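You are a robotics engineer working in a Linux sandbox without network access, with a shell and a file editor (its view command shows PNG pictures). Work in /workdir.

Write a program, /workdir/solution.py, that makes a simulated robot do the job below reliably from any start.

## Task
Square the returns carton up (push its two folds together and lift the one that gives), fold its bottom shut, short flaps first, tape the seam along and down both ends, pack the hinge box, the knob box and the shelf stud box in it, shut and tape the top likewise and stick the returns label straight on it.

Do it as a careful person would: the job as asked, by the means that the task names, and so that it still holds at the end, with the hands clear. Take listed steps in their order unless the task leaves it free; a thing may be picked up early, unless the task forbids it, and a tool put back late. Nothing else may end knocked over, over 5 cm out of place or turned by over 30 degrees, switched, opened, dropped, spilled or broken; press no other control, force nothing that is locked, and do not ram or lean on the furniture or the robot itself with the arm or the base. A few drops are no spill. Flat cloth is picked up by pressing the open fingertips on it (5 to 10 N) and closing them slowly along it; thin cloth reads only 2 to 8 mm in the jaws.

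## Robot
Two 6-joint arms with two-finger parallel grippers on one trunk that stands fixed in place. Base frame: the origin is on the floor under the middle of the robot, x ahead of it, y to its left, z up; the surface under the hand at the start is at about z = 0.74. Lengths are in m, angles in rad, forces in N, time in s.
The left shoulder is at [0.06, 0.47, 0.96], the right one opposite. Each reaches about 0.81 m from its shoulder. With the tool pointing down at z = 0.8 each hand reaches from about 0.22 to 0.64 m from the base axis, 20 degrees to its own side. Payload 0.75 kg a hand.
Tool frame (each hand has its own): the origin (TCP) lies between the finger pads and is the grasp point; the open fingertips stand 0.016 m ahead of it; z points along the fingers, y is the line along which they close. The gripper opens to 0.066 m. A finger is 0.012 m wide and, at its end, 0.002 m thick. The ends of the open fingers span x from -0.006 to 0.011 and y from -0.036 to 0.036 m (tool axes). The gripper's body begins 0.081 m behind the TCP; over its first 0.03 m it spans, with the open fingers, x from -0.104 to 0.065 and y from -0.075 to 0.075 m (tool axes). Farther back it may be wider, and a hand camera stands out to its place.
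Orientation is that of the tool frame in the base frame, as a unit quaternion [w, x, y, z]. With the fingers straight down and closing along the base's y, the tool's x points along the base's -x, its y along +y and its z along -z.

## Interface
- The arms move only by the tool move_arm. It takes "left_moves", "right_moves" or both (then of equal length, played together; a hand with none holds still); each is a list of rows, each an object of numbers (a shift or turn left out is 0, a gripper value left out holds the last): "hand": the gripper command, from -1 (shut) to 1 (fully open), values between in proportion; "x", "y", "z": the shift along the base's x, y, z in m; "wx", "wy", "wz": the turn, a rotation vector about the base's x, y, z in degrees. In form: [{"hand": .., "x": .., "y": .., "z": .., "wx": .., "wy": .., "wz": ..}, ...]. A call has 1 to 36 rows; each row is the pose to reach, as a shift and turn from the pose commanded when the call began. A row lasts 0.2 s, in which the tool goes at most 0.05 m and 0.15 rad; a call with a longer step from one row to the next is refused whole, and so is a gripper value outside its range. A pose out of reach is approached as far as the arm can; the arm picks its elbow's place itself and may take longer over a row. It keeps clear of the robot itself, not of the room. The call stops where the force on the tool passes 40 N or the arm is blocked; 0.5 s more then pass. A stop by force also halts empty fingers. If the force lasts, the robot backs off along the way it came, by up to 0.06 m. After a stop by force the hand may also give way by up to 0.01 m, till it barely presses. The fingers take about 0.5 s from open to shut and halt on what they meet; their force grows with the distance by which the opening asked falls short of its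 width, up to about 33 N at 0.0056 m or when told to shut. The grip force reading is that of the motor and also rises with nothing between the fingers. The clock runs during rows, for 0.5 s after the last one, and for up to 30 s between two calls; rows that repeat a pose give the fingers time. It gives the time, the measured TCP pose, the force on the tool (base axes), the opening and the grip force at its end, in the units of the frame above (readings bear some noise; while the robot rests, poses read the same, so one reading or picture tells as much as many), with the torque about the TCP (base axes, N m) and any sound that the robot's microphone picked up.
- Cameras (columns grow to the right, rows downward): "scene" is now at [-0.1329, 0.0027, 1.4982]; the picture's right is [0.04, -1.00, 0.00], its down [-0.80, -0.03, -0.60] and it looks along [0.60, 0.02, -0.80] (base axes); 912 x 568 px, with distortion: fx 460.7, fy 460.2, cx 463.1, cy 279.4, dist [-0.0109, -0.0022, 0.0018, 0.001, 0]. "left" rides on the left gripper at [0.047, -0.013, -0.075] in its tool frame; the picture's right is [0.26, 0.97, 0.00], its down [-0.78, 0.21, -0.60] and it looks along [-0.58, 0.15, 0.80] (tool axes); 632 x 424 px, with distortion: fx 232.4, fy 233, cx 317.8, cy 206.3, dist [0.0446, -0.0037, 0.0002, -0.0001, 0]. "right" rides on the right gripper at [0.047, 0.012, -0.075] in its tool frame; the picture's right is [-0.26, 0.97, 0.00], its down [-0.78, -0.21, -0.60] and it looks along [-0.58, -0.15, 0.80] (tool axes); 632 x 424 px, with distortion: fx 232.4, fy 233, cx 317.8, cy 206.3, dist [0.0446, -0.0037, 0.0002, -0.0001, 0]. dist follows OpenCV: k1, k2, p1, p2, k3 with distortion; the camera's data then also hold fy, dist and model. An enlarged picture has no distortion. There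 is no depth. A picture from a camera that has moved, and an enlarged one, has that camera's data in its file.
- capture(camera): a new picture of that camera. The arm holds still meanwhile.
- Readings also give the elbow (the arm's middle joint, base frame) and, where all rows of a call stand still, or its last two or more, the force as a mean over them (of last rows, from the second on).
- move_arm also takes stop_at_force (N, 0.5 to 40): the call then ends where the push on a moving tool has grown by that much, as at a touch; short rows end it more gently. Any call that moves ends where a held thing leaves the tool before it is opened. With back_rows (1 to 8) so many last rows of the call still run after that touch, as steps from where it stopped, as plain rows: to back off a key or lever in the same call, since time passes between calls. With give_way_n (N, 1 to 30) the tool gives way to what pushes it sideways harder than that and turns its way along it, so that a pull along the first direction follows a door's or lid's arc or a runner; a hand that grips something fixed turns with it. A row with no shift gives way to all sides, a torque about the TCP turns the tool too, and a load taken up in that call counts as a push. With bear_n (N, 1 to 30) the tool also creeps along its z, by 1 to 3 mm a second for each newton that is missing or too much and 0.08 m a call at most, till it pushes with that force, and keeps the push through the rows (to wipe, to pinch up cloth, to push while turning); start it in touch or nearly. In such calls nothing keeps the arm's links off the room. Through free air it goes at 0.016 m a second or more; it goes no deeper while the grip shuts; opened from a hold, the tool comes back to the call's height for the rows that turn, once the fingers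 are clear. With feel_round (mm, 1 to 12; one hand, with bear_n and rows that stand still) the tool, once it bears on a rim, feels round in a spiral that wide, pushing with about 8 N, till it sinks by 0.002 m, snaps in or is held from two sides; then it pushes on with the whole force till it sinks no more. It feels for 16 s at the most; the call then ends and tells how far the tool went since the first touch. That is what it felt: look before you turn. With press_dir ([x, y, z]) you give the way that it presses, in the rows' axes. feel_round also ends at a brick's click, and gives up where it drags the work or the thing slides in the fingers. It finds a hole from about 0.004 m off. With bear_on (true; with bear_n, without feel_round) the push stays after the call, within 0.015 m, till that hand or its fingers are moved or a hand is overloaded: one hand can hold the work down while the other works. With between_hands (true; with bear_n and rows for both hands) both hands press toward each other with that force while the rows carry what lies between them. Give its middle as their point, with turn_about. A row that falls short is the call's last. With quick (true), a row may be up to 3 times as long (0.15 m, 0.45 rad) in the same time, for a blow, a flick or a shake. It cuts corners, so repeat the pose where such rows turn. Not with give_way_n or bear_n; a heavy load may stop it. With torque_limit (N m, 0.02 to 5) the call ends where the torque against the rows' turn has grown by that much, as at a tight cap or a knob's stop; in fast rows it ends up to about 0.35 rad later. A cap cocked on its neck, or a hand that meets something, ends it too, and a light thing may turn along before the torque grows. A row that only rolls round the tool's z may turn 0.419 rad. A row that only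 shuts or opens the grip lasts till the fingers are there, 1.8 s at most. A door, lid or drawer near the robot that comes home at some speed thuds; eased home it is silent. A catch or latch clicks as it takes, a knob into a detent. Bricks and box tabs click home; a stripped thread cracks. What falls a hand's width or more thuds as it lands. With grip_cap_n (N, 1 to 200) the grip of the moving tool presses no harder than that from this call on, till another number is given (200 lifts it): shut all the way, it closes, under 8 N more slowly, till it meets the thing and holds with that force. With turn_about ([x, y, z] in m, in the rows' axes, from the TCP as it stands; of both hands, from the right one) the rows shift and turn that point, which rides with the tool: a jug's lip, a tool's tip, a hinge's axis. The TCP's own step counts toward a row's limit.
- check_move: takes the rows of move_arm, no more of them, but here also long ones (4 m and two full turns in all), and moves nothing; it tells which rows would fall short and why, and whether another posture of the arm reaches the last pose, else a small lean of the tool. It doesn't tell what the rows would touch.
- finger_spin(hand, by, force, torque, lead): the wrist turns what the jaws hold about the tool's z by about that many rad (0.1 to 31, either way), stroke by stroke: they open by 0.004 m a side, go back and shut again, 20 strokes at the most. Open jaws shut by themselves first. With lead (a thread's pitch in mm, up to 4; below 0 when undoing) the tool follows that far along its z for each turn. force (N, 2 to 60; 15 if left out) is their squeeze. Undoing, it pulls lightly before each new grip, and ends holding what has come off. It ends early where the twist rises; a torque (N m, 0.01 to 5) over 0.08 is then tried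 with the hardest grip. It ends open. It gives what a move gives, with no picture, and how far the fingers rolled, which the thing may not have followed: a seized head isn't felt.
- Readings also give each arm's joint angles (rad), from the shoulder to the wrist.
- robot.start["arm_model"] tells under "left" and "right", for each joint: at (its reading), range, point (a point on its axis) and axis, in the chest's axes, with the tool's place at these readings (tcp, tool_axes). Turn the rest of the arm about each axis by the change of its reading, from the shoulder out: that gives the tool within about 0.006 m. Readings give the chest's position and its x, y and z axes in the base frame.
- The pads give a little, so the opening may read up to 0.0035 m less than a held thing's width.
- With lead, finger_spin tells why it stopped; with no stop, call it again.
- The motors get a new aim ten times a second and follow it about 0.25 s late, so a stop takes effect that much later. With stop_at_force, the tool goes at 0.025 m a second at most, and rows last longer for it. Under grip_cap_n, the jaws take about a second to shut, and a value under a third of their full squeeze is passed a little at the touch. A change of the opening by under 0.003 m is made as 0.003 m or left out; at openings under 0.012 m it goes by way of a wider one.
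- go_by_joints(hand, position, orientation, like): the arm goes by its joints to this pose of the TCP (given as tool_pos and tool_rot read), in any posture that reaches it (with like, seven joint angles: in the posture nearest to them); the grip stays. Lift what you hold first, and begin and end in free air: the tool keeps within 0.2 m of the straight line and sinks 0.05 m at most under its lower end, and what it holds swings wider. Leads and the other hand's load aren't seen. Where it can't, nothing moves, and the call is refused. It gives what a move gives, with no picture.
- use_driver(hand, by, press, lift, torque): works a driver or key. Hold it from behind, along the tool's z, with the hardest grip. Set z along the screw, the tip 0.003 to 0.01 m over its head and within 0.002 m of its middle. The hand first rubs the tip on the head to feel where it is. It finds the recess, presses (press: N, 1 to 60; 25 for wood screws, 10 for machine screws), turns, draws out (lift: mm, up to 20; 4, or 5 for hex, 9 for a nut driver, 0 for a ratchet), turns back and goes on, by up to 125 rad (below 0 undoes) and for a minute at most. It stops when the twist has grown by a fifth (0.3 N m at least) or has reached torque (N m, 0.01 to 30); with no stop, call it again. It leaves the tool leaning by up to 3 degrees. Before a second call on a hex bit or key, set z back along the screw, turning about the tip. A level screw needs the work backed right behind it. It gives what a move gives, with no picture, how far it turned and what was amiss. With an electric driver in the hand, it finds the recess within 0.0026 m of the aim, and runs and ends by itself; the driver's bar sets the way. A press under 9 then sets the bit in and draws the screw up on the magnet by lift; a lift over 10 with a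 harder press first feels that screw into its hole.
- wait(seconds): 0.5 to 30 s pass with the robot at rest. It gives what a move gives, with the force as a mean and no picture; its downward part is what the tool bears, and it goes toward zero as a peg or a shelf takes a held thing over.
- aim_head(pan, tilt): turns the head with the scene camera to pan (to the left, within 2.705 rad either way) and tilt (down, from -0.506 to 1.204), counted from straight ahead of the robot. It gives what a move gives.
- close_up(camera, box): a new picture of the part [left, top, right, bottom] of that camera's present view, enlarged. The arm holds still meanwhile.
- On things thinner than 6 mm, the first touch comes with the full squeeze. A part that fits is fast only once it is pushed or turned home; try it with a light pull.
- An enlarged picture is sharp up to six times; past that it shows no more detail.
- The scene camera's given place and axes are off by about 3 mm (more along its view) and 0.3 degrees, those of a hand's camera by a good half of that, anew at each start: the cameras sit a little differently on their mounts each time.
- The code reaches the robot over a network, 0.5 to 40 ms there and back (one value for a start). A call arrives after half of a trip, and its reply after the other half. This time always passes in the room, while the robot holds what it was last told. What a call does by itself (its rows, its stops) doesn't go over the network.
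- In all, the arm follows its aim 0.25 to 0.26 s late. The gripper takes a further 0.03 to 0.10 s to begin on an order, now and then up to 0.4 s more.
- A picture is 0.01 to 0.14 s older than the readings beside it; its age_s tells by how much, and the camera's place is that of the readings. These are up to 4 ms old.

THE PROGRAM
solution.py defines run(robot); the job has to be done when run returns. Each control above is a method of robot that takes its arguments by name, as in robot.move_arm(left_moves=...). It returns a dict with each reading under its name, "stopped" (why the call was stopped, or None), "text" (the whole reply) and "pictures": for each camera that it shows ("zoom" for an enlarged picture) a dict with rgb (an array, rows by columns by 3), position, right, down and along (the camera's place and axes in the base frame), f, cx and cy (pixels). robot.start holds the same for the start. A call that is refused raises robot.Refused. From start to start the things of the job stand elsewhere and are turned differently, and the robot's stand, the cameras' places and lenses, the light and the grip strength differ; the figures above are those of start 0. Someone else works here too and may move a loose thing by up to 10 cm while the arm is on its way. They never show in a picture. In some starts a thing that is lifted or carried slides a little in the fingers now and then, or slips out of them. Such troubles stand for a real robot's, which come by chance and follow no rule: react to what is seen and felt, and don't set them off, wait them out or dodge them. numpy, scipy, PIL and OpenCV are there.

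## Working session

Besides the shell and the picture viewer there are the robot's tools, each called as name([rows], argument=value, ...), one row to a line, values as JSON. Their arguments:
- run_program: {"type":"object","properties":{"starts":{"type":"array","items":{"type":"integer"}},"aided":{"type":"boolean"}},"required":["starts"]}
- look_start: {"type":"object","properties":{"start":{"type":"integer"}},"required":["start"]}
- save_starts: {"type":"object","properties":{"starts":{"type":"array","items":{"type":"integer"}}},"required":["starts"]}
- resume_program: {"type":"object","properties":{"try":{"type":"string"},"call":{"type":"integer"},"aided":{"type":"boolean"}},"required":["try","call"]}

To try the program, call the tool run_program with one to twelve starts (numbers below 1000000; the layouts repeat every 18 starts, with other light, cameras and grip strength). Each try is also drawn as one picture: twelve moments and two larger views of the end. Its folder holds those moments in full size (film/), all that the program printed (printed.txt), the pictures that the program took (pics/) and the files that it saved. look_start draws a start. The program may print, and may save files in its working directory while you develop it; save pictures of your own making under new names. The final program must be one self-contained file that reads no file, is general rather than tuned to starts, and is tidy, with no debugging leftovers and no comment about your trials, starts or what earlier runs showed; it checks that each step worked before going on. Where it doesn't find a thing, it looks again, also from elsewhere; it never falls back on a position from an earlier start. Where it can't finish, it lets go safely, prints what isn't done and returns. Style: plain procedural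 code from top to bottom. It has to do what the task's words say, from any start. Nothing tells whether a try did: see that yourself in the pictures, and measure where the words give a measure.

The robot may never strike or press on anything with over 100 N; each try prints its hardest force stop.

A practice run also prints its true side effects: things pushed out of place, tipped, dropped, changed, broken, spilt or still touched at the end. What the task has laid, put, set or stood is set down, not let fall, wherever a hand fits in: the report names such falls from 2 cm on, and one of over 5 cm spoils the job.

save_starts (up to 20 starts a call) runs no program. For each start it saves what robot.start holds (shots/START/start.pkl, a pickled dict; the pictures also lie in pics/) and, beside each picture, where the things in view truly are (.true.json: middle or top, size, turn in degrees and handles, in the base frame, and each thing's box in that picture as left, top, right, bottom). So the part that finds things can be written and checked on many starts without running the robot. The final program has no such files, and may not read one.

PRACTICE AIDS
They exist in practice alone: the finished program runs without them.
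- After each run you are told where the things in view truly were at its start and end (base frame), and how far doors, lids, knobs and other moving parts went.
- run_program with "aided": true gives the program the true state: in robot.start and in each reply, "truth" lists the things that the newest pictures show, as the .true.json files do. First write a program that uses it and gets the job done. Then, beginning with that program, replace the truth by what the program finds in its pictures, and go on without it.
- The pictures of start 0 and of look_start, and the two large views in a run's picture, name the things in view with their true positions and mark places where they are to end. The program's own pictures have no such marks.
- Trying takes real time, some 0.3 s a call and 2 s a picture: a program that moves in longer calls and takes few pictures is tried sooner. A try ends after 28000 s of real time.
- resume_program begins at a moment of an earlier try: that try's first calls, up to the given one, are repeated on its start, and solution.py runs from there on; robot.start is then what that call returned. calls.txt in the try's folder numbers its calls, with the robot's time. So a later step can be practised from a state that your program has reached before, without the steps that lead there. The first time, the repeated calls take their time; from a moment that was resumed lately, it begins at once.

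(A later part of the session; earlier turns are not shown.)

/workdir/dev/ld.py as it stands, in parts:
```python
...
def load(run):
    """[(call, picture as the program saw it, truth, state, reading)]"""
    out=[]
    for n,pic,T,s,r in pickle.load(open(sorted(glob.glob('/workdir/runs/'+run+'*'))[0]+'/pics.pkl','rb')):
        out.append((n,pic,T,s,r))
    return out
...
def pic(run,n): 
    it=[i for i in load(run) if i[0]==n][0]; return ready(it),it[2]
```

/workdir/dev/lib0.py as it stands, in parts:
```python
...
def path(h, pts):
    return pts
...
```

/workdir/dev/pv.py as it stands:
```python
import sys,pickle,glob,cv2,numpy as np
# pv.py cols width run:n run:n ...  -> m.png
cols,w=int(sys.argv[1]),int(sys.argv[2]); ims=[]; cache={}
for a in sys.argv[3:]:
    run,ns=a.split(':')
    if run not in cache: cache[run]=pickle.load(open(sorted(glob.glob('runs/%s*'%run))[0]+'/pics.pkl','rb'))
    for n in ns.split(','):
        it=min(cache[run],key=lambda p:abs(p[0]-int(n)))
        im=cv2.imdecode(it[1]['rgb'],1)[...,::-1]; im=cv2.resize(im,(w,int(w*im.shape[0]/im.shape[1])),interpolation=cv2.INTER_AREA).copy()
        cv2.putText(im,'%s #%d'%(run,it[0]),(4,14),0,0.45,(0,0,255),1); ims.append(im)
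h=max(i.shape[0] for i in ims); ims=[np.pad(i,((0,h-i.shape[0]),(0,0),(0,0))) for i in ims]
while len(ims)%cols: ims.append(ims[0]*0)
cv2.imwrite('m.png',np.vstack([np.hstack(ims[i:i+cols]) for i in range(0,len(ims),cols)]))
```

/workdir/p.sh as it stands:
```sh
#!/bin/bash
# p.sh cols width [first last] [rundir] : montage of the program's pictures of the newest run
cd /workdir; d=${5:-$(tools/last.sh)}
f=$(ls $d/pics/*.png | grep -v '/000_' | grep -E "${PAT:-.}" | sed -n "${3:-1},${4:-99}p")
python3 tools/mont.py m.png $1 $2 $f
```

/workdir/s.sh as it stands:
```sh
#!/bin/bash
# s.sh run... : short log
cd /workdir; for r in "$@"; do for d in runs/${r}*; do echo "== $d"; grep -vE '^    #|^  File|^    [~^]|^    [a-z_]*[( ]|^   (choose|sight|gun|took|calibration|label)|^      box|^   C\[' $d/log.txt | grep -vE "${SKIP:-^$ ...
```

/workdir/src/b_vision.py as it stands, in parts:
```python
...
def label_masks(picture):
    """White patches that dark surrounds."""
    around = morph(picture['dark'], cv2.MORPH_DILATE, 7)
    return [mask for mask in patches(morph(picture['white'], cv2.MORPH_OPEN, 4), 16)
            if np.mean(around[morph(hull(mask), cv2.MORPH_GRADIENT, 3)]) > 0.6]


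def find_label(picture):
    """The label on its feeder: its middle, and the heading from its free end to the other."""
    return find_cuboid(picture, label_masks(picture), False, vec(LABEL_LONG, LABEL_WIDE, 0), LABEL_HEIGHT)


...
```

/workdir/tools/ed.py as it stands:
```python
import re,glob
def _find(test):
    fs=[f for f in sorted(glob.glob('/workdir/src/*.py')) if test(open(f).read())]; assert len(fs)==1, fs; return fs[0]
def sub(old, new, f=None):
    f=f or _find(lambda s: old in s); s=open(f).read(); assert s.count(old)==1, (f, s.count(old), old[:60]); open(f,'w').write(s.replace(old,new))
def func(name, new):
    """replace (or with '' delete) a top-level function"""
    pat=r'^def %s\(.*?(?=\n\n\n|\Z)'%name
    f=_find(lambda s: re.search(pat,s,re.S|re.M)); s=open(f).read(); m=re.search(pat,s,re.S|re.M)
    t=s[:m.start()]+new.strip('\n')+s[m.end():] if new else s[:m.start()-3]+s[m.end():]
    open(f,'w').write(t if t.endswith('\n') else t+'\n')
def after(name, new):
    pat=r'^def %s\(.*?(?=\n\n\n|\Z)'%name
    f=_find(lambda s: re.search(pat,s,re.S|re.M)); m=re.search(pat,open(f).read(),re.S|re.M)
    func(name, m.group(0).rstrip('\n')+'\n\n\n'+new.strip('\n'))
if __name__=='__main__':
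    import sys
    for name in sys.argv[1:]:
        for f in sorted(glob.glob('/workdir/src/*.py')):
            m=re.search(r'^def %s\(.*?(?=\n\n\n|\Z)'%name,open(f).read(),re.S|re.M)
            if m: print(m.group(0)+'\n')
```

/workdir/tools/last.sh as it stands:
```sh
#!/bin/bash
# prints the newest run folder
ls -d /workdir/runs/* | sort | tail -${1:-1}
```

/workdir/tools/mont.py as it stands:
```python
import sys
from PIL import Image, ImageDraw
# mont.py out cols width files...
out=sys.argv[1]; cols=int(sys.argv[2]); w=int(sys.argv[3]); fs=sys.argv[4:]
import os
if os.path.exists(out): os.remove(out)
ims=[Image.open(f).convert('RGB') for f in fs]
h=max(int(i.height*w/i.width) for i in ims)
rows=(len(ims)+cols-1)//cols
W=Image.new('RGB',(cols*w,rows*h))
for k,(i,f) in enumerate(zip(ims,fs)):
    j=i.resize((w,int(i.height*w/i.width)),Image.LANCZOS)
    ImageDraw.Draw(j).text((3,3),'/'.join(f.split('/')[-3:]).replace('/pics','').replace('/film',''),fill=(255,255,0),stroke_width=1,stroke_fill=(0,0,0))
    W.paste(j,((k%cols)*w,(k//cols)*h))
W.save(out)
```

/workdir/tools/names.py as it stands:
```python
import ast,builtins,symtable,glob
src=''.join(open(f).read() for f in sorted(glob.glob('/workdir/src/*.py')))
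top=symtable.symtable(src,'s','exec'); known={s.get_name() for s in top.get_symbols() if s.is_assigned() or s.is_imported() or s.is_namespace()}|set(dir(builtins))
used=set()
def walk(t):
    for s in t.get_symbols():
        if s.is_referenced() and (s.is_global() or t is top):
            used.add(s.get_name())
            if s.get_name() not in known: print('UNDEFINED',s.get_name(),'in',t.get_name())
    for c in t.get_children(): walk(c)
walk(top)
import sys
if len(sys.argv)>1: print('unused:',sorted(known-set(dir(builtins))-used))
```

```bash
cd /workdir; N=14 W=150 ./s.sh 135_start4; N=30 W=150 ./s.sh 135_start7 | head -0; grep -n -A12 'fold_long' runs/135_start7/log.txt | cut -c1-170 | head -30; ls runs/135_start4 runs/135_start4/pics | tail -22; cat dev/harness.py | head -150
```

```text
== runs/135_start4
 c #238 [0.403 -0.058] -90.4 [2 0 70 70] m0.98 err [1 0] -0.4 th88.7 lb=44 rb=60 
MARK 238 arrange t=324 O[0.402 -0.059 0.866] y-90.0 th88.7 lb=44 rb=60 
 c #239 [0.403 -0.059] -89.9 [1 1 70 71] m0.98 err [1 0] 0.1 th88.7 lb=44 rb=60 
MARK 246 sink_short_flaps t=356 O[0.401 -0.058 0.866] y-90.0 th88.5 lb=89 rb=90 
 c #247 [0.401 -0.057] -89.7 [2 0 91 91] m0.98 err [0 1] 0.3 th88.5 lb=89 rb=90 
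 stroke -> [0.42 -0.06] -20
 c #260 [0.421 -0.058] -24.1 [1 -2 88 91] m0.94 err [-0 -1] 0.9 th87.4 lb=89 rb=90 
MARK 260 arrange t=372 O[0.421 -0.058 0.866] y-25.0 th87.4 lb=89 rb=90 
 c #261 [0.421 -0.058] -24.4 [0 -2 87 90] m0.95 err [-1 0] 0.6 th87.4 lb=89 rb=90 
 c #276 [0.416 -0.058] -23.5 [16 9 87 92] m0.94 err [0 1] 0.5 th88.0 bb=9 fb=15 lb=89 rb=90 
 c #291 [0.47 0.028] -25.5 [47 23 89 89] m0.83 err [5 -11] -2.5 th88.6 bb=76 bt=5 fb=15 lb=89 
Trying again, because I cannot find the carton
Trying again, because I cannot find the carton
Stopped, because I cannot find the carton Not done: folding its bottom shut, taping its bottom, packing the boxes, folding its top shut, taping its to
364_scene.json
364_scene.png
366_scene.json
366_scene.png
368_scene.json
368_scene.png
370_scene.json
370_scene.png
377_zoom.json
377_zoom.png
379_scene.json
379_scene.png
382_scene.json
382_scene.png
384_scene.json
384_scene.png
386_scene.json
386_scene.png
388_scene.json
388_scene.png
395_zoom.json
395_zoom.png


# ---- development harness ----
import pickle as _pk, base64 as _b64, zlib as _zl, time as _tm, traceback as _tb
np.set_printoptions(precision=3, suppress=True, linewidth=200)
T = {}; _LOG = {}; _PICS = []; V = {'n': _BASE, 'verbose': 0, 'keep': 0}
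class _Spy:
    def __init__(s, robot): s._r = robot; s.start = robot.start; s.Refused = robot.Refused
    def __getattr__(s, name):
        f = getattr(s._r, name)
        def g(**kw):
            r = f(**kw); V['n'] += 1; V['last'] = r
            if 'truth' in r:
                T.clear(); T.update({t['name']: t for t in r['truth']}); old = V.setdefault('all', {})
                for k, t in T.items():
                    if k in old and 'centre' in t and ('box' in k or 'gun' in k or 'feeder' in k or k == 'returns carton') and 'left_tool_pos' in r:
                        d = vec(*t['centre']) - old[k]['centre']; near = min(np.linalg.norm(vec(*r[h + '_tool_pos']) - old[k]['centre']) for h in HANDS)
                        if np.linalg.norm(d) > 0.012 and abs(d[2]) < 0.004 and not any(S.get('busy', {}).values()) and (k != 'returns carton' or near > 0.2) and V.get('seen', {}).get(k, 0) > V['n'] - 8 and not ('box' in k and V.get('packed')):
                            print('   MOVED #%d' % V['n'], k, np.round(d * 1000), '%.0f' % wrap(t['yaw'] - old[k]['yaw']), 'hand %.2f' % near)
                    V.setdefault('seen', {})[k] = V['n']
                old.update(T)
            if name in ('capture', 'close_up') and V['keep']:
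                _PICS.append((V['n'], {k: (cv2.imencode('.jpg', v, [1, 97])[1] if k == 'rgb' else v) for k, v in list(r['pictures'].values())[0].items()}, dict(T), {k: v for k, v in S.items() if k in ('carton', 'flaps', 'scene wood', 'left wood', 'right wood', 'gun in hand', 'eye offsets', 'joint offsets', 'command', 'trim', 'near edge', 'left edge')}, {k: v for k, v in S['reading'].items() if k not in ('pictures', 'truth')}))
            if r.get('sound') and 'none' not in str(r['sound']).lower(): print('   SOUND #%d' % V['n'], r['sound'])
            if name == 'move_arm':
                if r['stopped']: print('   STOP #%d' % V['n'], r['stopped'])
                for line in r['text'].split('\n'):
                    if 'short by' in line: print('   SHORT #%d' % V['n'], line[:260])
                if V['verbose']: S['reading'] = r; V['show'] = 1
            return r
        return g
def hands(tag=''):
    r = S['reading']; s = '   %s #%d' % (tag, V['n'])
    for h in HANDS: s += ' %s%s lag%s F%s o%.0f' % (h[0], measured(h)[0], np.round(lag(h) * 1000).astype(int), np.round(r[h + '_contact_force']).astype(int), opening(h) * 1000)
    print(s)
def true_carton():
    c = T.get('returns carton'); w = [(k, T['returns carton %s wall' % k]) for k in ('left', 'right', 'back') if 'returns carton %s wall' % k in T]
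    if not c or not w: return None
    th = 180 - w[0][1]['now'] if w[0][0] == 'back' else w[0][1]['now']
    u = heading(c['yaw']); t = unit(-vec(*w[0][1]['axis'])); u = unit(u - t * (u @ t)); n = np.cross(u, t)
    return vec(*c['centre']) + 0.00175 * n + 0.075 * (cos(th) * u + sin(th) * n), bearing(u), t, th
def cs():
    c = true_carton()
    s = 'O%s y%.1f t%s th%.1f ' % (c[0], c[1], np.round(c[2], 1), c[3]) if c else ' '.join('w%.1f' % f['now'] for k, f in T.items() if 'left wall' in k) + ' '
    for k, f in sorted(T.items()):
        if 'flap' in k and abs(f['now']) > 3: s += '%s=%.0f ' % (''.join(w[0] for w in k.split()[2:4]), f['now'])
    return s
def brief():
    c = true_carton(); O, yaw = S['carton']
    return ('C%s %.0f' % (np.round((c[0] - O) @ turn(Z, yaw) * 1000).astype(int), wrap(c[1] - yaw, 180)) if c else '') + cs().split(']')[-1]
def mark(tag=''):
    d = {k: v for k, v in S.items() if k != 'robot' and not k.endswith(' view')}
    d['reading'] = {k: v for k, v in S['reading'].items() if k not in ('pictures', 'truth')}
    if 'scene view' in S: d['scene view'] = {k: (v.shape if k == 'rgb' else v) for k, v in S['scene view'].items() if k == 'rgb' or np.size(v) < 10}
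    _LOG[V['n']] = _pk.dumps(d); print('MARK %d %s t=%.0f real=%.0f %s' % (V['n'], tag, S['reading']['t'], _tm.time() - V['t0'], cs()))
def _after(name, report):
    if name not in globals(): return
    f = globals()[name]
    def g(*a, **k):
        r = f(*a, **k)
        try: report(r, *a, **k)
        except Exception as e: print('   (monitor %s: %r)' % (name, e))
        return r
    g.__name__ = name; globals()[name] = g
def _err(name, c, yaw, off=0):
    t = T.get(name)
    return '%s %.0f' % (c[:2], yaw) + (' err %s %.1f' % (np.round((c[:2] - t['centre'][:2]) * 1000), wrap(yaw - t['yaw'] - off, 180)) if t else ' no truth')
def _carton_report(r, *a, **k):
    c = true_carton(); O, yaw = S['carton']
    print('   carton #%d %s %.1f %s m%.2f' % (V['n'], O[:2], yaw, np.round(r), V.get('match', 0)), 'err %s %.1f' % (np.round((O - c[0])[:2] * 1000), wrap(yaw - c[1], 180)) if c else '', cs().split(']')[-1])
def _move_report(r, *a, **k):
    if V.pop('show', 0): hands(brief() if V['verbose'] > 1 else '')
    for h in HANDS:
        q = S['reading'][h + '_joint angles']
        if (q[5] < -0.05) != V.get('back' + h, False): V['back' + h] = q[5] < -0.05; print('   wrist', h, 'bent back' if q[5] < -0.05 else 'usual', '#%d' % V['n'])
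_after('move', _move_report)
_after('find_carton', lambda r, *a, **k: V.update(match=r[1]))
_after('see_carton', _carton_report)
_after('see_box', lambda r, name: print('   %s #%d' % (name, V['n']), _err(name, *r)))
_after('see_label', lambda r: print('   label', _err('returns label', *r, 90)))
_after('see_gun', lambda r: print('   gun', _err('blue tape gun', vec(*r[:2]), r[2]), r[3]))
_after('choose', lambda r, needs, *a: V.get('quiet') or print('   choose', needs.__qualname__.split('.')[0], r[0][:2], r[1], '%.0f' % (r[2] * 1000)))
_after('take_box', lambda r, hand, name, grasp: (hands('took %s %s' % (name, np.round(grasp, 2))), name in T and print('      box-tip', np.round(measured(hand)[1].T @ (T[name]['centre'] - measured(hand)[0] - measured(hand)[1] @ TIP) * 1000), T[name]['tilt'])))
_after('find_tape', lambda r, *a: print('   tape #%d' % V['n'], ''.join('.' if any(abs(g - a) < 0.001 for g in r[0]) else '#' for a in np.linspace(-0.099, 0.099, 10)), 'near wall', r[1]))
def _gun_report(r, *a, **k):
    o, ih = gun_in_hand(); d = np.degrees(turn_between(np.diag([-1.0, 1, -1]), ih)); print('   sight #%d roller' % V['n'], np.round((roller_in_hand() - vec(-0.1855, -0.033, -0.007)) * 1000), 'turn', np.round(d))
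_after('sight_gun', _gun_report)
def roller(tag=''):
    O, yaw = S['carton']; B = turn(Z, yaw); print('   %s #%d roller %s lag %s F%s o%.0f' % (tag, V['n'], np.round((roller_point() - lid(O)) @ B * 1000), np.round(lag('right') @ B * 1000), np.round(S['reading']['right_contact_force'] @ B), opening('right') * 1000))
def true_gun():
    from scipy.optimize import least_squares
    g = T['blue tape gun']; c = vec(*g['centre']); d = c - g['handles'][0]; R0 = measured('right')[1] @ gun_in_hand()[1]
    def f(v):
        R = Rotation.from_rotvec(v).as_matrix() @ R0
        return np.r_[(R @ vec(0.093, 0.0175, 0) - d) / 0.0007, (np.degrees(np.arccos(R[2, 2])) - g['tilt']) / 0.4, wrap(bearing(R[:, 0]) - g['yaw']) / 0.4 * np.hypot(R[0, 0], R[1, 0]), v * 8]
    R = Rotation.from_rotvec(least_squares(f, vec(.01, .01, .01)).x).as_matrix() @ R0
    return c + R @ ROLLER, R
def truly(tag=''):
    c = true_carton(); s = ''
    if c and 'blue tape gun' in T:
        B = turn(Z, wrap(c[1], 180)); P, R = true_gun(); s = 'TRUE %s t%.0f sw%.0f' % (np.round((P - lid(c[0])) @ B * 1000), np.degrees(np.arctan2(-R[2, 0], (R[:, 0] @ B)[0])), np.degrees(np.arcsin((R[:, 0] @ B)[1]))) + ' C%s %.0f' % (np.round((c[0] - S['carton'][0]) @ B * 1000)[:2], wrap(c[1] - S['carton'][1], 180))
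    O, yaw = S['carton']; B = turn(Z, yaw)
    print('   %s #%d %s lag%s F%s M%.2f o%.1f %s' % (tag, V['n'], np.round((roller_point() - lid(O)) @ B * 1000).astype(int), np.round(lag('right') @ B * 1000).astype(int), np.round(S['reading']['right_contact_force'] @ B).astype(int), S['reading']['right_ft_torque'] @ B[:, 1], opening('right') * 1000, s))
_after('carry_gun', lambda r, *a, **k: V.get('roll') and truly())

_after('tape_wall', lambda r: print('   wall done'))
_after('fold_short', lambda r: V.update(packed=1))
def _label_report(r, *a):
    t = T.get('returns label'); print('   held label #%d' % V['n'], r and (r[0], round(r[1], 1)), t and (vec(*t['centre']), t['yaw'] + 90, t.get('tilt')))
_after('find_held_label', _label_report)
_after('calibrate', lambda r: print('   calibration eye', np.round(S['eye offsets'][:3] * 1000), np.round(np.degrees(S['eye offsets'][3:]), 1), *[np.round(np.degrees(S['joint offsets'][h]), 1) for h in HANDS]))
def _gunfind_report(r, pic):
    if pic['f'] < 300 and pic['rgb'].shape[0] == 424: print('   gun by hand', r and _err('blue tape gun', vec(*r[:2]), r[2]))
_after('find_gun', _gunfind_report)
_after('flap_raised', lambda r, *a: print('   raised flap', r, cs().split(']')[-1]))
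_plan = plan_work
def plan_work(): V['quiet'] = 1; _plan(); V['quiet'] = 0
for _n in _TRACE.split(): _after(_n, lambda r, *a, _n=_n, **k: mark(_n))
def blank(): call('close_up', camera='scene', box=[0, 0, 64, 40])
def peek(size=0.4, point=None): look_close(S['carton'][0] + Z * 0.03 if point is None else point, size)
_run = run
def run(robot):
    import sys
    spy = _Spy(robot); V['t0'] = _tm.time(); out = sys.stdout; sys.stdout = open('log.txt', 'w', buffering=1)
    try:
        if not _STATE and not _PLAN: V['keep'] = V['roll'] = 1; return _run(spy)
        if _STATE:
            r = robot.start; key = np.r_[r['left_tool_pos'], r['right_tool_pos'], r['t'] / 1000]
            V['n'], key0, state = min(_STATE, key=lambda s: np.linalg.norm(key - s[1])); V['base'] = V['n']
            if np.linalg.norm(key - key0) > 0.006: print('   REPLAY DIFFERS', np.round(key - key0, 3))
            S.update(_pk.loads(_zl.decompress(_b64.b64decode(state)))); S['robot'] = spy
            T.update({t['name']: t for t in r.get('truth', [])})
            S['scene view']['rgb'] = np.zeros(S['scene view']['rgb'], np.uint8)
        else: start_up(spy)
        exec(_PLAN, globals())
    except Exception: print(''.join(_tb.format_exc().splitlines(True)[-9:])); hands('at error'); mark('error')
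    finally:
        _pk.dump(_LOG, open('states.pkl', 'wb'))
        if _PICS: _pk.dump(_PICS, open('pics.pkl', 'wb'))
        sys.stdout.close(); sys.stdout = out; lines = open('log.txt').read().split('\n')
        print('\n'.join(l[:150] for l in lines if l.startswith(('Try', 'Stop', 'The', '   STOP', '   MOVED', '   REPLAY')) or 'Error' in l)[-700:])
        blank()
def gunpose(*a, **k):
    g = T.get('blue tape gun'); g and print('      gun', g['centre'], g['yaw'], g['tilt'])
_approach = approach
def approach(*a, **k):
    before = true_carton()
    try: return _approach(*a, **k)
    except RuntimeError:
        c = true_carton(); print('   approach #%d: truly' % V['n'], before and before[:2], '->', c and c[:2], 'seen', S['carton'], 'm%.2f' % V.get('match', 0)); raise
```

```bash
cd /workdir && grep -n -B1 -A9 -m1 'MARK [0-9]* arrange.*y-[12][0-9]' runs/135_start7/log.txt | sed 's/  */ /g' | cut -c1-150; grep -n -A9 -m1 'MARK [0-9]* arrange.*y-[12][0-9]' runs/135_start0/log.txt | sed 's/  */ /g' | cut -c1-150; for s in 3 9 12; do grep -B6 'MARK [0-9]* fold_long' runs/135_start$s/log.txt | sed 's/  */ /g; s/ real=[0-9]*//; s/ t\[[^]]*\]//' | cut -c1-130; echo; done; python3 dev/pv.py 3 500 135_start4:276,291,292
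```

```text
66- carton #310 [ 0.469 -0.01 ] -21.2 [ 1. 2. 89. 90.] m0.97 err [ 8. -4.] 0.8 th87.4 lb=91 rb=90 
67:MARK 310 arrange t=420 real=512 O[ 0.461 -0.006 0.866] y-22.0 t[-0. -0. -1.] th87.4 lb=91 rb=90 
68- carton #311 [ 0.469 -0.01 ] -20.7 [ 0. 1. 89. 91.] m0.97 err [ 8. -4.] 1.3 th87.4 lb=91 rb=90 
69- carton #326 [ 0.467 -0.001] -20.1 [13. 14. 88. 89.] m0.97 err [ 6. -3.] 0.9 th89.2 bb=14 fb=12 lb=91 rb=90 
70- carton #347 [0.4 0.108] -69.2 [ 47. 20. 100. 99.] m0.93 
71- SHORT #349 left hand out of reach, approached as far as the arm can: row 7 (row 7: joint 6 at its end (1 is at the shoulder); short by 0.012 m and
72-Trying again, because the right long flap does not give
73- SHORT #355 left hand out of reach, approached as far as the arm can: row 2 (row 2: joint 6 at its end (1 is at the shoulder); short by 0.01 m and 
74- carton #359 [0.398 0.107] -69.3 [32. 18. 91. 89.] m0.93 
75- choose to_turn [0.46 0. ] 0 4
76- choose to_shut [ 0.47 -0.01] -20 17
57:MARK 231 arrange t=347 real=432 O[ 0.365 -0.066 0.866] y-24.0 t[-0. -0. -1.] th87.4 lb=92 rb=92 
58- carton #232 [ 0.364 -0.068] -24.0 [ 0. 2. 78. 95.] m0.96 err [-1. -2.] -0.0 th87.4 lb=92 rb=92 
59- carton #245 [ 0.362 -0.069] -23.3 [16. 10. 78. 94.] m0.97 err [-1. -1.] 0.7 th87.8 bb=9 fb=15 lb=92 rb=92 
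60- carton #260 [0.425 0.01 ] 9.6 [ 15. -13. 74. 88.] m0.91 err [ -1. -12.] -8.4 th87.4 bb=73 fb=15 lb=92 rb=92 
61- STOP #263 stopped in row 3 (left hand): the force on the tool passed its limit at 43 N (the readings are from after the stop); the commanded pose 
62-Trying again, because the right long flap does not give
63- carton #270 [0.4 0.046] 6.7 [17. 49. 88. 89.] m0.96 
64- choose to_turn [0.4 0.01] 0 28
65- choose to_shut [0.41 0.05] -20 26
66- stroke -> [0.41 0.05] -20
 carton #272 [ 0.368 -0.008] -19.9 [-1. 2. 69. 90.] m0.96 err [6. 1.] 1.1 th87.4 lb=91 rb=92 
 carton #287 [ 0.367 -0.005] -19.4 [16. 13. 70. 90.] m0.96 err [7. 2.] 0.6 th89.2 bb=12 fb=12 lb=91 rb=92 
 carton #302 [0.374 0.007] -14.1 [22. 20. 75. 94.] m0.95 err [6. 2.] 0.9 th88.0 bb=41 fb=12 lb=91 rb=92 
 carton #317 [0.369 0.005] -16.7 [74. 60. 82. 90.] m0.91 err [6. 2.] 1.3 th87.4 bb=41 fb=88 lb=91 rb=92 
 carton #325 [0.372 0.015] -15.7 [] m0.93 err [ 6. -0.] 2.3 th87.4 bb=79 bt=8 fb=90 lb=91 rb=92 
 raised flap False th87.4 bb=79 bt=8 fb=90 lb=91 rb=92 
MARK 326 fold_long t=428 O[0.366 0.015 0.866] y-18.0 th87.4 bb=79 bt=8 fb=90 lb=91 rb=92 
--
 carton #860 [0.351 0.008] 5.2 [-62. -60. 90. 92.] m0.95 err [6. 2.] 0.2 th87.4 bb=90 bt=-65 fb=90 ft=-62 lb=90 lt=96 rt=88 
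 carton #877 [0.351 0.005] 4.5 [10. 8. 89. 94.] m0.96 err [4. 0.] 0.5 th87.4 bb=90 bt=7 fb=90 ft=7 lb=90 lt=96 rt=88 
 carton #892 [0.351 0.002] 4.1 [ 11. 22. 94. 101.] m0.96 err [4. 0.] 0.1 th87.4 bb=90 bt=20 fb=90 ft=7 lb=90 lt=96 rt=88 
 carton #907 [0.351 0.003] 4.4 [86. 24. 89. 93.] m0.92 err [5. 1.] 0.4 th87.4 bb=90 bt=20 fb=90 ft=90 lb=90 lt=96 rt=90 
 carton #914 [0.348 0.017] 1.3 [] m0.90 err [5. 2.] 0.3 th87.4 bb=90 bt=76 fb=90 ft=86 lb=90 lt=96 rt=89 
 raised flap False th87.4 bb=90 bt=76 fb=90 ft=86 lb=90 lt=96 rt=89 
MARK 915 fold_long t=1049 O[0.342 0.015 0.792] y-179.0 th87.4 bb=90 bt=76 fb=90 ft=86 lb=90 lt=96 rt=89 

 carton #297 [ 0.35 -0.103] -33.0 [-0. 0. 91. 90.] m0.96 err [ 1. -1.] 0.0 th87.4 lb=92 rb=92 
 carton #312 [ 0.348 -0.098] -32.7 [19. 13. 90. 87.] m0.94 err [3. 0.] 0.3 th88.3 bb=12 fb=16 lb=92 rb=92 
 carton #327 [ 0.353 -0.093] -30.4 [22. 23. 80. 91.] m0.94 err [ 3. -2.] 0.6 th87.4 bb=41 fb=16 lb=92 rb=92 
 carton #343 [ 0.348 -0.106] -28.2 [74. 59. 84. 92.] m0.89 err [ 7. -0.] 1.8 th87.4 bb=41 fb=88 ft=3 lb=92 rb=92 
 carton #350 [ 0.34 -0.105] -38.9 [] m0.93 err [ 3. -1.] 0.1 th90.6 bb=77 fb=85 lb=92 rb=92 
 raised flap False th90.6 bb=77 fb=85 lb=92 rb=92 
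MARK 351 fold_long t=495 O[ 0.338 -0.104 0.866] y-39.0 th90.6 bb=77 fb=85 lb=92 rb=92 
--
Trying again, because a long flap has sprung up
 carton #924 [ 0.351 -0.023] 6.2 [47. 30. 87. 92.] m0.94 
 carton #942 [ 0.351 -0.024] 5.5 [47. 32. 83. 87.] m0.93 err [0. 0.] -0.5 th89.1 bb=90 bt=29 ft=45 lb=90 lt=96 rt=87 
 carton #957 [ 0.352 -0.022] 6.8 [64. 35. 84. 89.] m0.90 err [1. 1.] 0.8 th89.1 bb=90 bt=29 ft=90 lb=90 lt=96 rt=90 
 carton #964 [ 0.348 -0.022] 2.9 [] m0.82 err [1. 0.] -0.1 th89.1 bt=80 ft=90 lb=90 lt=96 rt=90 
 raised flap False th89.1 bt=80 ft=90 lb=90 lt=96 rt=90 
MARK 965 fold_long t=1186 O[ 0.347 -0.022 0.792] y-177.0 th89.1 bt=80 ft=90 lb=90 lt=96 rt=90 

 carton #405 [ 0.432 -0.1 ] -13.7 [ 0. -1. 91. 91.] m0.97 err [-2. -3.] -0.7 th87.4 lb=88 rb=92 
 carton #420 [ 0.43 -0.098] -12.8 [12. 15. 88. 90.] m0.97 err [-1. -1.] 0.2 th87.5 bb=13 fb=12 lb=88 rb=92 
 carton #435 [ 0.427 -0.091] -11.4 [14. 41. 86. 87.] m0.97 err [-1. -2.] -0.4 th89.5 bb=39 fb=12 lb=88 rb=92 
 carton #450 [ 0.424 -0.095] -11.4 [76. 42. 93. 94.] m0.95 err [-2. -2.] -0.4 th87.4 bb=39 fb=89 lb=90 rb=92 
 carton #458 [ 0.425 -0.08 ] -13.1 [] m0.93 err [-1. -2.] -0.1 th87.9 bb=70 fb=75 lb=89 rb=92 
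 raised flap False th87.9 bb=70 fb=75 lb=89 rb=92 
MARK 459 fold_long t=588 O[ 0.426 -0.079 0.866] y-13.0 th87.9 bb=70 fb=75 lb=89 rb=92 
--
 carton #1024 [ 0.39 -0.051] -0.7 [-53. -53. 87. 86.] m0.97 err [-3. -4.] -0.7 th89.8 bt=-52 fb=90 ft=-59 lb=90 lt=95 rb=90 rt=88 
 carton #1041 [ 0.389 -0.049] -0.3 [ 7. 18. 88. 91.] m0.97 err [-4. -2.] -0.3 th89.8 bb=90 bt=6 fb=90 ft=6 lb=90 lt=95 rt=87 
 carton #1056 [ 0.388 -0.051] 0.1 [ 7. 31. 89. 96.] m0.97 err [-5. -2.] 0.1 th89.8 bb=90 bt=29 fb=90 ft=6 lb=90 lt=95 rt=87 
 carton #1071 [ 0.388 -0.048] 2.2 [85. 34. 82. 90.] m0.96 err [-5. -0.] 1.2 th89.8 bb=90 bt=29 fb=90 ft=90 lb=90 lt=95 rt=90 
 carton #1078 [ 0.386 -0.038] -3.3 [] m0.93 err [-2. -2.] -0.3 th89.8 bb=90 bt=75 fb=90 ft=84 lb=90 lt=95 rb=90 rt=89 
 raised flap False th89.8 bb=90 bt=75 fb=90 ft=84 lb=90 lt=95 rb=90 rt=89 
MARK 1079 fold_long t=1268 O[ 0.388 -0.036 0.792] y177.0 th89.8 bb=90 bt=75 fb=90 ft=84 lb=90 lt=95 rb=90 rt=89 
```

View /workdir/m.png

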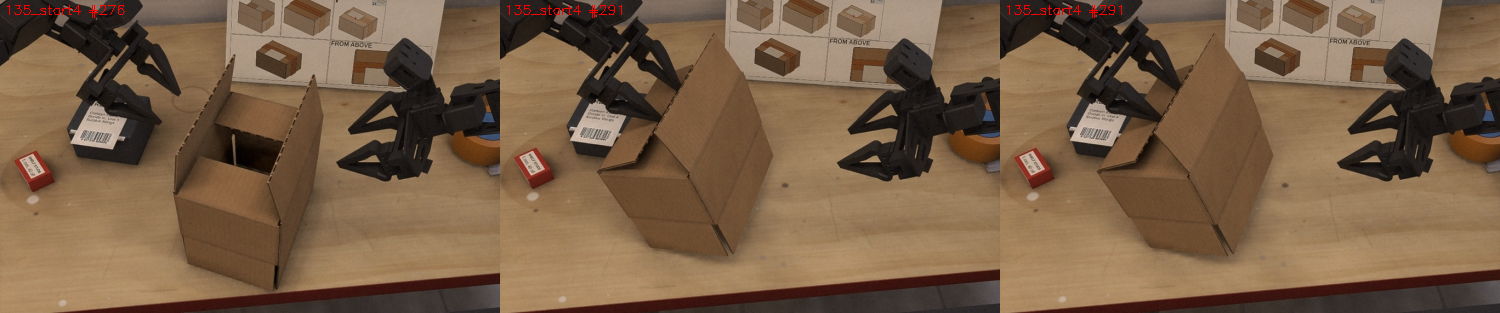

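```bash
cd /workdir && ./b.sh -r 135_start4 260 '
V["keep"]=1
def push_long(folds, trouble, keeper=None):
    trim = dict(S["trim"])
    require(bear_through(folds, 0.055), trouble)
    back = folds[-4::-3] + [closing(*S["carton"], -45)]
    S["trim"].update(trim)
    if V["verbose"]: peek()
    for b in back:
        move(*b, speed=0.12)
        if V["verbose"]: peek()
folds = long_folds(*see_standing())
approach(*folds[0])
push_long(folds[1:], "a"); S["flaps"]=12,90; see_standing(); mark("sym"); V["verbose"]=2
push_long([closing(*S["carton"], angle, "right") for angle in range(0, 85, 7)], "b")
'
```

```text
built
```

resume_program(try="135_start4", call=260, aided=true)

```text
start 4: the program ran to its end; ended at 406 s after 43 calls; force stops 0; side effects: rt carton back bottom is still touched; picture: runs/136_start4/film.png
truly, at the start (base frame, m): hinge box middle [0.503, 0.21, 0.759], turned -86.0 degrees; returns carton inside top [0.389, -0.153, 0.818], turned -91.0 degrees; knob box middle [0.385, 0.104, 0.759], turned 10.0 degrees; shelf stud box middle [0.616, 0.061, 0.754], turned -178.0 degrees; returns label middle [0.605, 0.189, 0.815], turned -106.0 degrees; returns carton left bottom flap middle [0.349, -0.117, 0.748], turned to 0.0 degrees (shut 90.0, open 0.0); returns carton front bottom flap middle [0.345, -0.152, 0.742], turned to 0.0 degrees (shut 90.0, open 0.0); returns carton left wall middle [0.434, -0.118, 0.748], turned to 2.0 degrees (shut 90.0, open 0.0); returns carton back bottom flap middle [0.343, -0.302, 0.751], turned to 0.0 degrees (shut 90.0, open 0.0); returns carton left top flap middle [0.519, -0.12, 0.748], turned to 0.0 degrees (shut 90.0, open 0.0); returns carton front top flap middle [0.523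, -0.155, 0.742], turned to 0.0 degrees (shut 90.0, open 0.0); returns carton back wall middle [0.432, -0.303, 0.751], turned to 178.0 degrees (shut 90.0, open 0.0); returns carton back top flap middle [0.52, -0.305, 0.751], turned to 0.0 degrees (shut 90.0, open 0.0)
truly, at the end (base frame, m): returns carton middle [0.443, -0.014, 0.897], turned -23.0 degrees; hinge box middle [0.561, 0.44, 0.759], turned -150.0 degrees; knob box middle [0.398, 0.442, 0.759], turned -149.0 degrees; shelf stud box middle [0.559, 0.32, 0.754], turned -150.0 degrees; returns label middle [0.605, 0.189, 0.815], turned -106.0 degrees; returns carton back bottom flap middle [0.501, 0.103, 0.933], turned to 68.7 degrees (shut 90.0, open 0.0); returns carton front bottom flap middle [0.455, 0.012, 0.981], turned to 13.0 degrees (shut 90.0, open 0.0); returns carton right bottom flap middle [0.549, 0.035, 0.925], turned to 89.8 degrees (shut 90.0, open 0.0); returns carton left bottom flap middle [0.412, 0.091, 0.926], turned to 88.5 degrees (shut 90.0, open 0.0); returns carton back wall middle [0.509, 0.121, 0.862], turned to 92.6 degrees (shut 90.0, open 0.0); returns carton right wall middle [0.579, 0.009, 0.88], turned to 87.4 degrees (shut 90.0, open 0.0); returns carton left wall middle [0.373, 0.098, 0.88], turned to 87.4 degrees (shut 90.0, open 0.0); returns carton front top flap middle [0.435, -0.033, 0.811], turned to 0.0 degrees (shut 90.0, open 0.0); returns carton right top flap middle [0.572, -0.01, 0.797], turned to -1.2 degrees (shut 90.0, open 0.0); returns carton left top flap middle [0.365, 0.08, 0.797], turned to -1.2 degrees (shut 90.0, open 0.0); label feeder middle [0.63, 0.182, 0.777], turned -106.0 degrees
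truly, parts that move: returns carton left bottom flap turns from 90 (shut) to 0 (open) degrees: 0 at the start, -9.8 to 146.4 on the way, 88.5 at the end; returns carton front bottom flap turns from 90 (shut) to 0 (open) degrees: 0 at the start, -0.4 to 32.6 on the way, 13 at the end; returns carton left wall turns from 90 (shut) to 0 (open) degrees: 2 at the start, 2 to 135 on the way, 87.4 at the end; returns carton back bottom flap turns from 90 (shut) to 0 (open) degrees: 0 at the start, -7.1 to 77.6 on the way, 68.7 at the end; returns carton left top flap turns from 90 (shut) to 0 (open) degrees: 0 at the start, -1.3 to 0 on the way, -1.2 at the end; returns carton front top flap turns from 90 (shut) to 0 (open) degrees: 0 at the start, -1 to 3.2 on the way, 0 at the end; returns carton back wall turns from 90 (shut) to 0 (open) degrees: 178 at the start, 45 to 178 on the way, 92.6 at the end; returns carton back top flap turns from 90 (shut) to 0 (open) degrees: 0 at the start, -1.4 to 5.4 on the way, 4.6 at the end
```

```bash
cd /workdir && sed 's/  */ /g; s/\[ /[/g' runs/136*/log.txt | cut -c1-190 | sed 's/ o6[0-9]//g; s/lb=[0-9]* rb=[0-9]*//'; ./p.sh 3 500 3 9
```

```text
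 carton #261 [0.42 -0.058] -24.3 [-0. 0. 87. 91.] m0.96 err [-1. -0.] 0.7 th87.4  
 carton #278 [0.417 -0.055] -23.6 [14. 11. 86. 91.] m0.96 err [-1. 1.] 1.4 th88.2 bb=10 fb=13  
MARK 278 sym t=388 real=25 O[0.418 -0.055 0.866] y-25.0 t[-0. -0. -1.] th88.2 bb=10 fb=13  
 C[1 0 0] -1 th88.2 bb=10 fb=13  #279 l[0.466 0.03 0.971] lag[-4 -5 22] F[1 -1 -2] r[0.386 -0.15 0.903] lag[4 5 -1] F[-2 -2 0]
 C[1 0 0] -1 th88.2 bb=10 fb=13  #280 l[0.461 0.022 0.979] lag[-3 -4 22] F[1 -1 0] r[0.386 -0.146 0.905] lag[5 5 2] F[-2 -2 0]
 C[1 0 0] -1 th88.2 bb=10 fb=13  #281 l[0.457 0.014 0.987] lag[-3 -4 17] F[-2 2 -2] r[0.388 -0.145 0.907] lag[5 5 2] F[-1 -1 -1]
 C[1 0 0] -1 th88.2 bb=10 fb=13  #282 l[0.459 0.012 0.988] lag[-7 -8 10] F[-2 3 0] r[0.388 -0.146 0.907] lag[4 5 3] F[-2 -2 -2]
 C[3 -1 1] -1 th87.4 bb=15 fb=13  #283 l[0.46 0.006 0.985] lag[-14 -11 4] F[3 2 1] r[0.388 -0.146 0.907] lag[5 6 5] F[-3 -4 -1]
 C[3 -1 1] -1 th87.4 bb=20 fb=13  #284 l[0.46 0.003 0.976] lag[-22 -18 5] F[4 3 3] r[0.388 -0.146 0.907] lag[5 7 7] F[-3 -6 -1]
 C[2 -3 0] -1 th87.4 bb=30 fb=13  #285 l[0.458 -0.003 0.968] lag[-31 -24 9] F[9 3 4] r[0.387 -0.147 0.906] lag[6 9 9] F[-4 -6 0]
 C[3 -3 0] -1 th87.4 bb=37 fb=13  #286 l[0.456 -0.008 0.965] lag[-39 -30 11] F[8 7 4] r[0.386 -0.148 0.905] lag[7 11 12] F[-6 -10 -2]
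 C[1 -2 0] -0 th87.6 bb=57 fb=13  #287 l[0.449 -0.018 0.961] lag[-43 -32 13] F[10 3 3] r[0.388 -0.147 0.908] lag[6 11 12] F[-5 -8 -2]
 C[-1 3 0] -0 th88.9 bb=73 fb=13  #288 l[0.42 -0.044 0.961] lag[-20 -12 11] F[6 -2 4] r[0.391 -0.143 0.912] lag[4 9 9] F[-2 -3 -3]
 C[-4 6 0] -1 th89.7 bb=64 fb=13  #289 l[0.41 -0.048 0.964] lag[2 1 2] F[-6 5 3] r[0.391 -0.14 0.915] lag[2 4 4] F[1 -1 -1]
 C[3 18 0] -1 th88.2 bb=69 bt=3 fb=13  #290 l[0.421 -0.043 0.958] lag[9 5 -3] F[-6 3 4] r[0.39 -0.14 0.914] lag[1 1 2] F[3 2 -1]
 C[9 31 0] -1 th87.5 bb=77 bt=4 fb=13  #291 l[0.433 -0.037 0.947] lag[8 5 -4] F[-5 3 4] r[0.386 -0.141 0.909] lag[4 -1 3] F[3 2 -2]
 C[9 34 0] -1 th87.5 bb=74 bt=4 fb=13  #293 l[0.434 -0.033 0.953] lag[5 4 14] F[0 -1 2] r[0.386 -0.144 0.907] lag[4 -2 -5] F[1 0 2]
 C[10 46 0] -1 th87.5 bb=66 bt=3 fb=13  #295 l[0.441 -0.019 0.963] lag[4 5 16] F[-1 0 1] r[0.386 -0.144 0.907] lag[4 -2 -5] F[0 2 1]
 C[13 61 1] 1 th87.4 bb=54 fb=13  #297 l[0.453 0.001 0.975] lag[0 5 13] F[6 -5 1] r[0.386 -0.144 0.907] lag[4 -2 -5] F[0 0 1]
 C[14 81 1] 1 th87.4 bb=50 fb=13  #299 l[0.463 0.022 0.979] lag[-1 4 13] F[6 -6 1] r[0.386 -0.144 0.907] lag[4 -2 -5] F[0 0 2]
 C[11 123 13] 1 th87.4 bb=69 bt=5 fb=13  #301 l[0.479 0.066 0.968] lag[2 4 7] F[5 -4 4] r[0.369 -0.187 0.959] lag[1 -3 1] F[3 2 -1]
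```

View /workdir/m.png

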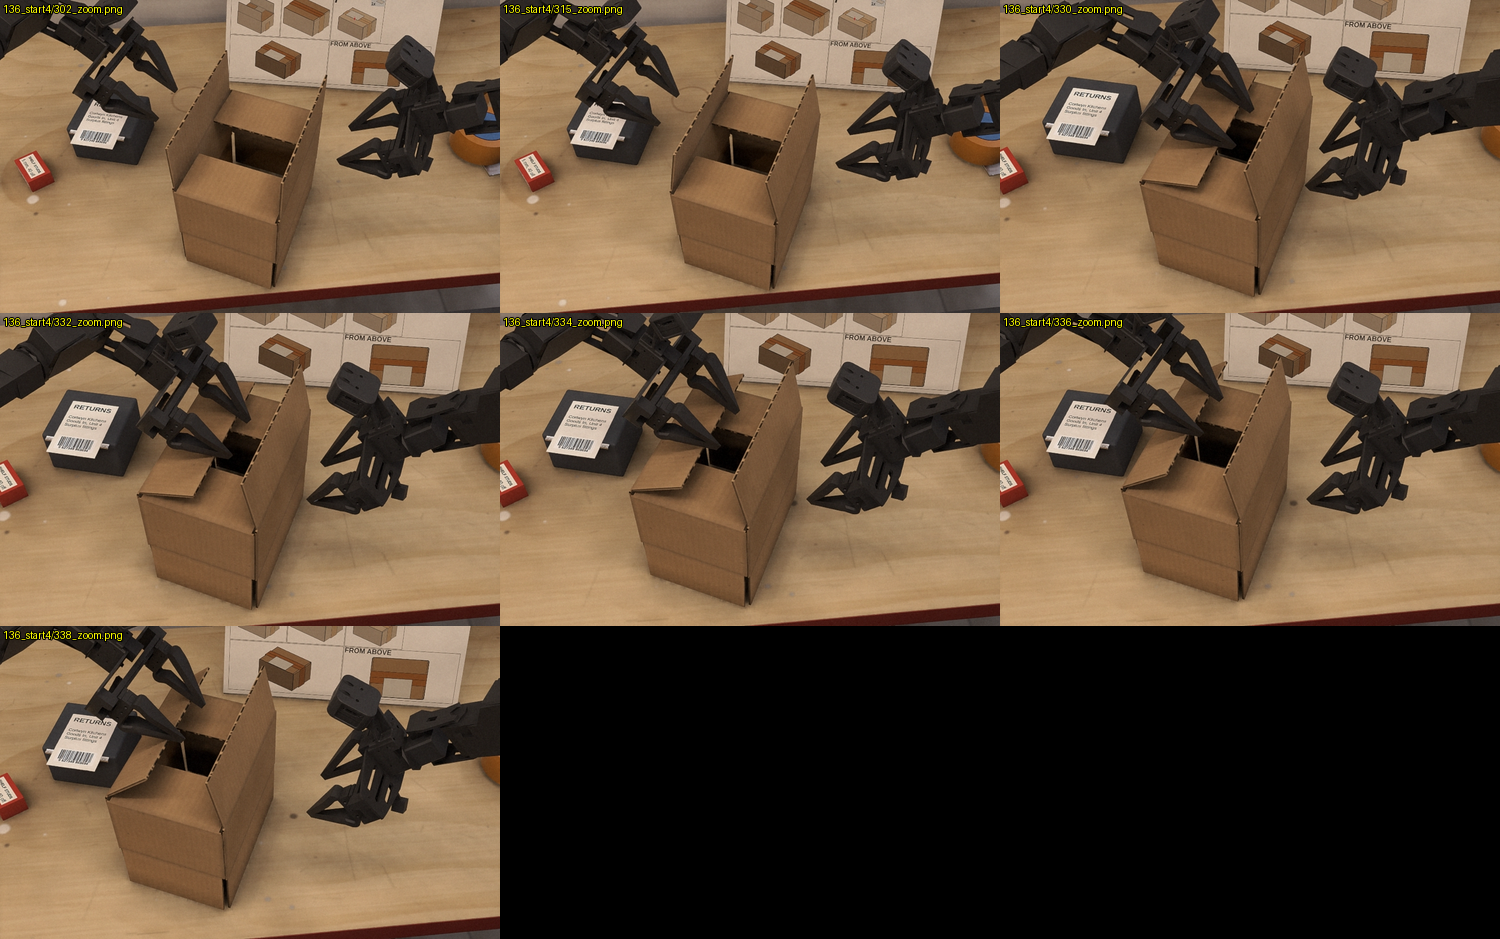

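```bash
cd /workdir && for s in 0 3 12; do tail -12 runs/135_start$s/log.txt | sed 's/  */ /g; s/\[ /[/g' | cut -c1-100 | grep -v 'tape #'; done; python3 tools/ed.py find_label; cat dev/ld.py; python3 - <<'P'
import sys; sys.path.insert(0,'dev')
from ld import *
for s in (0,3,12):
    L=load('135_start%d'%s); print([it[0] for it in L[-14:] if it[1]['f']<300])
P
```

```text
 stroke -> [0.41 -0.01] -20
 carton #1253 [0.414 -0.009] -17.4 [] m0.98 err [-0. -2.] -0.4 th91.2 bb=90 bt=90 ft=90 lb=90 lt=92 
MARK 1253 arrange t=1436 real=2247 O[0.414 -0.006 0.792] y163.0 t[-0. -0. 1.] th91.2 bb=90 bt=90 ft=
 label [0.518 0.205] -29 err [-4. -3.] 0.5
 carton #1256 [0.413 -0.008] -17.2 [] m0.98 
Trying again, because the label is not before the hand
 label [0.519 0.205] -29 err [-3. -3.] 0.5
 carton #1268 [0.413 -0.008] -17.2 [] m0.98 
Trying again, because the label is not before the hand
 label [0.519 0.205] -28 err [-3. -3.] 0.5
 carton #1280 [0.413 -0.008] -17.1 [] m0.98 
Stopped, because the label is not before the hand. Not done: labelling it.
 stroke -> [0.41 0.02] -20
 carton #1812 [0.413 0.02 ] -19.0 [] m0.98 err [6. 2.] 0.0 th87.4 bt=90 fb=90 ft=90 lb=90 lt=96 rb=9
MARK 1812 arrange t=1980 real=3032 O[0.407 0.019 0.792] y161.0 t[-0. -0. 1.] th87.4 bt=90 fb=90 ft=9
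 label [0.453 0.262] 16 err [2. -1.] 0.8
 carton #1815 [0.412 0.021] -18.6 [] m0.98 
Trying again, because the label is not before the hand
 label [0.454 0.263] 15 err [3. -0.] 0.3
 carton #1827 [0.413 0.02 ] -19.0 [] m0.98 
Trying again, because the label is not before the hand
 label [0.454 0.263] 15 err [3. -0.] 0.3
 carton #1839 [0.413 0.02 ] -18.6 [] m0.98 
Stopped, because the label is not before the hand. Not done: labelling it.
 choose to_turn [0.4 -0.09] 0 4
 choose to_label [0.41 -0.08] -20 28
MARK 1432 arrange t=1624 real=2387 
 label [0.572 0.064] -26 err [-4. -3.] 0.6
 carton #1435 [0.398 -0.065] -23.3 [] m0.98 
Trying again, because the label is not before the hand
 label [0.572 0.064] -26 err [-4. -3.] 0.8
 carton #1447 [0.398 -0.065] -23.3 [] m0.98 
Trying again, because the label is not before the hand
 label [0.572 0.064] -26 err [-4. -3.] 0.6
 carton #1460 [0.398 -0.065] -23.2 [] m0.98 
Stopped, because the label is not before the hand. Not done: labelling it.
def find_label(picture):
    """The label on its feeder: its middle, and the heading from its free end to the other."""
    return find_cuboid(picture, label_masks(picture), False, vec(LABEL_LONG, LABEL_WIDE, 0), LABEL_HEIGHT)

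import pickle,sys,re,glob
exec(''.join(open(f).read() for f in sorted(glob.glob('/workdir/src/*.py'))))
np.set_printoptions(precision=3,suppress=True,linewidth=190)
def load(run):
    """[(call, picture as the program saw it, truth, state, reading)]"""
    out=[]
    for n,pic,T,s,r in pickle.load(open(sorted(glob.glob('/workdir/runs/'+run+'*'))[0]+'/pics.pkl','rb')):
        out.append((n,pic,T,s,r))
    return out
def ready(item):
    n,pic,T,s,r=item; S.update({'eye offsets':np.zeros(6),'joint offsets':{h:np.zeros(6) for h in HANDS}}); S.update(s); S['reading']=r
    p=dict(pic,rgb=cv2.imdecode(pic['rgb'],1)); cam='scene'
    if p['rgb'].shape[0]==424 and p['f']<300: cam=min(HANDS,key=lambda h:np.linalg.norm(vec(*r[h+'_tool_pos'])-p['position']))
    p=true_view(p,cam)
    if 'dist' not in p: p.update(rgb=cv2.resize(p['rgb'],None,fx=.5,fy=.5,interpolation=cv2.INTER_AREA),f=p['f']/2,cx=p['cx']/2-.25,cy=p['cy']/2-.25)
    w=s.get(cam+' wood')
    if w is None: w=wood_colour(p,at_height(measured(cam)[0],TABLE)+np.stack(np.meshgrid(*[np.arange(-.15,.15,0.005)]*2,0),-1)[:,:,0])
    return sort_colours(p,w)
def pic(run,n): 
    it=[i for i in load(run) if i[0]==n][0]; return ready(it),it[2]
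[1259, 1271, 1283]
[1818, 1830, 1842]
[1438, 1451, 1463]
```

```bash
cd /workdir && python3 tools/ed.py label_masks find_cuboid patches; python3 - <<'P'
import sys; sys.path.insert(0,'dev')
from ld import *
out=[]
for s,n in ((0,1259),(3,1818),(12,1438)):
    p,T=pic('135_start%d'%s,n); m=label_masks(p)
    a=p['rgb'][...,::-1].copy(); b=np.zeros_like(a)
    for i,k in enumerate(m if isinstance(m,(list,tuple)) else [m]): b[k>0]=[(255,255,255),(0,0,255),(0,255,0),(255,0,0)][i%4]
    out.append(np.vstack([a,b])); print(find_label(p), len(m))
cv2.imwrite('m.png',cv2.resize(np.hstack(out),None,fx=.75,fy=.75,interpolation=cv2.INTER_AREA))
P
```

```text
def label_masks(picture):
    """White patches that dark surrounds."""
    around = morph(picture['dark'], cv2.MORPH_DILATE, 7)
    return [mask for mask in patches(morph(picture['white'], cv2.MORPH_OPEN, 4), 16)
            if np.mean(around[morph(hull(mask), cv2.MORPH_GRADIENT, 3)]) > 0.6]

def find_cuboid(picture, candidates, hidden, size, z):
    """Middle and yaw of the level cuboid that fits one of the masks; None if none fits."""
    parts = lambda x, y, yaw: [cuboid(vec(x, y, z), turn(Z, yaw), size)]
    for mask in map(hull, candidates):
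        x, y, _ = on_level(picture, middle_of(mask), z)
        if on_table((x, y)) and 0.45 < mask.sum() / max(draw(picture, parts(x, y, 45)).sum(), 1) < 1.6:
            values, match = fit(picture, [(mask, hidden, parts)],
                                [(x, y, yaw) for yaw in range(-90, 90, 12)], (0.005, 0.005, 8))
            if match > 0.7:
                return vec(values[0], values[1], z), wrap(values[2], 180)

def patches(mask, most=4):
    """The largest connected parts of a mask."""
    count, labels, stats, _ = cv2.connectedComponentsWithStats(mask.astype(np.uint8))
    return [labels == i + 1 for i in np.argsort(-stats[1:, cv2.CC_STAT_AREA])[:most]
            if stats[i + 1, cv2.CC_STAT_AREA] >= 30]

None 2
None 3
None 5
```

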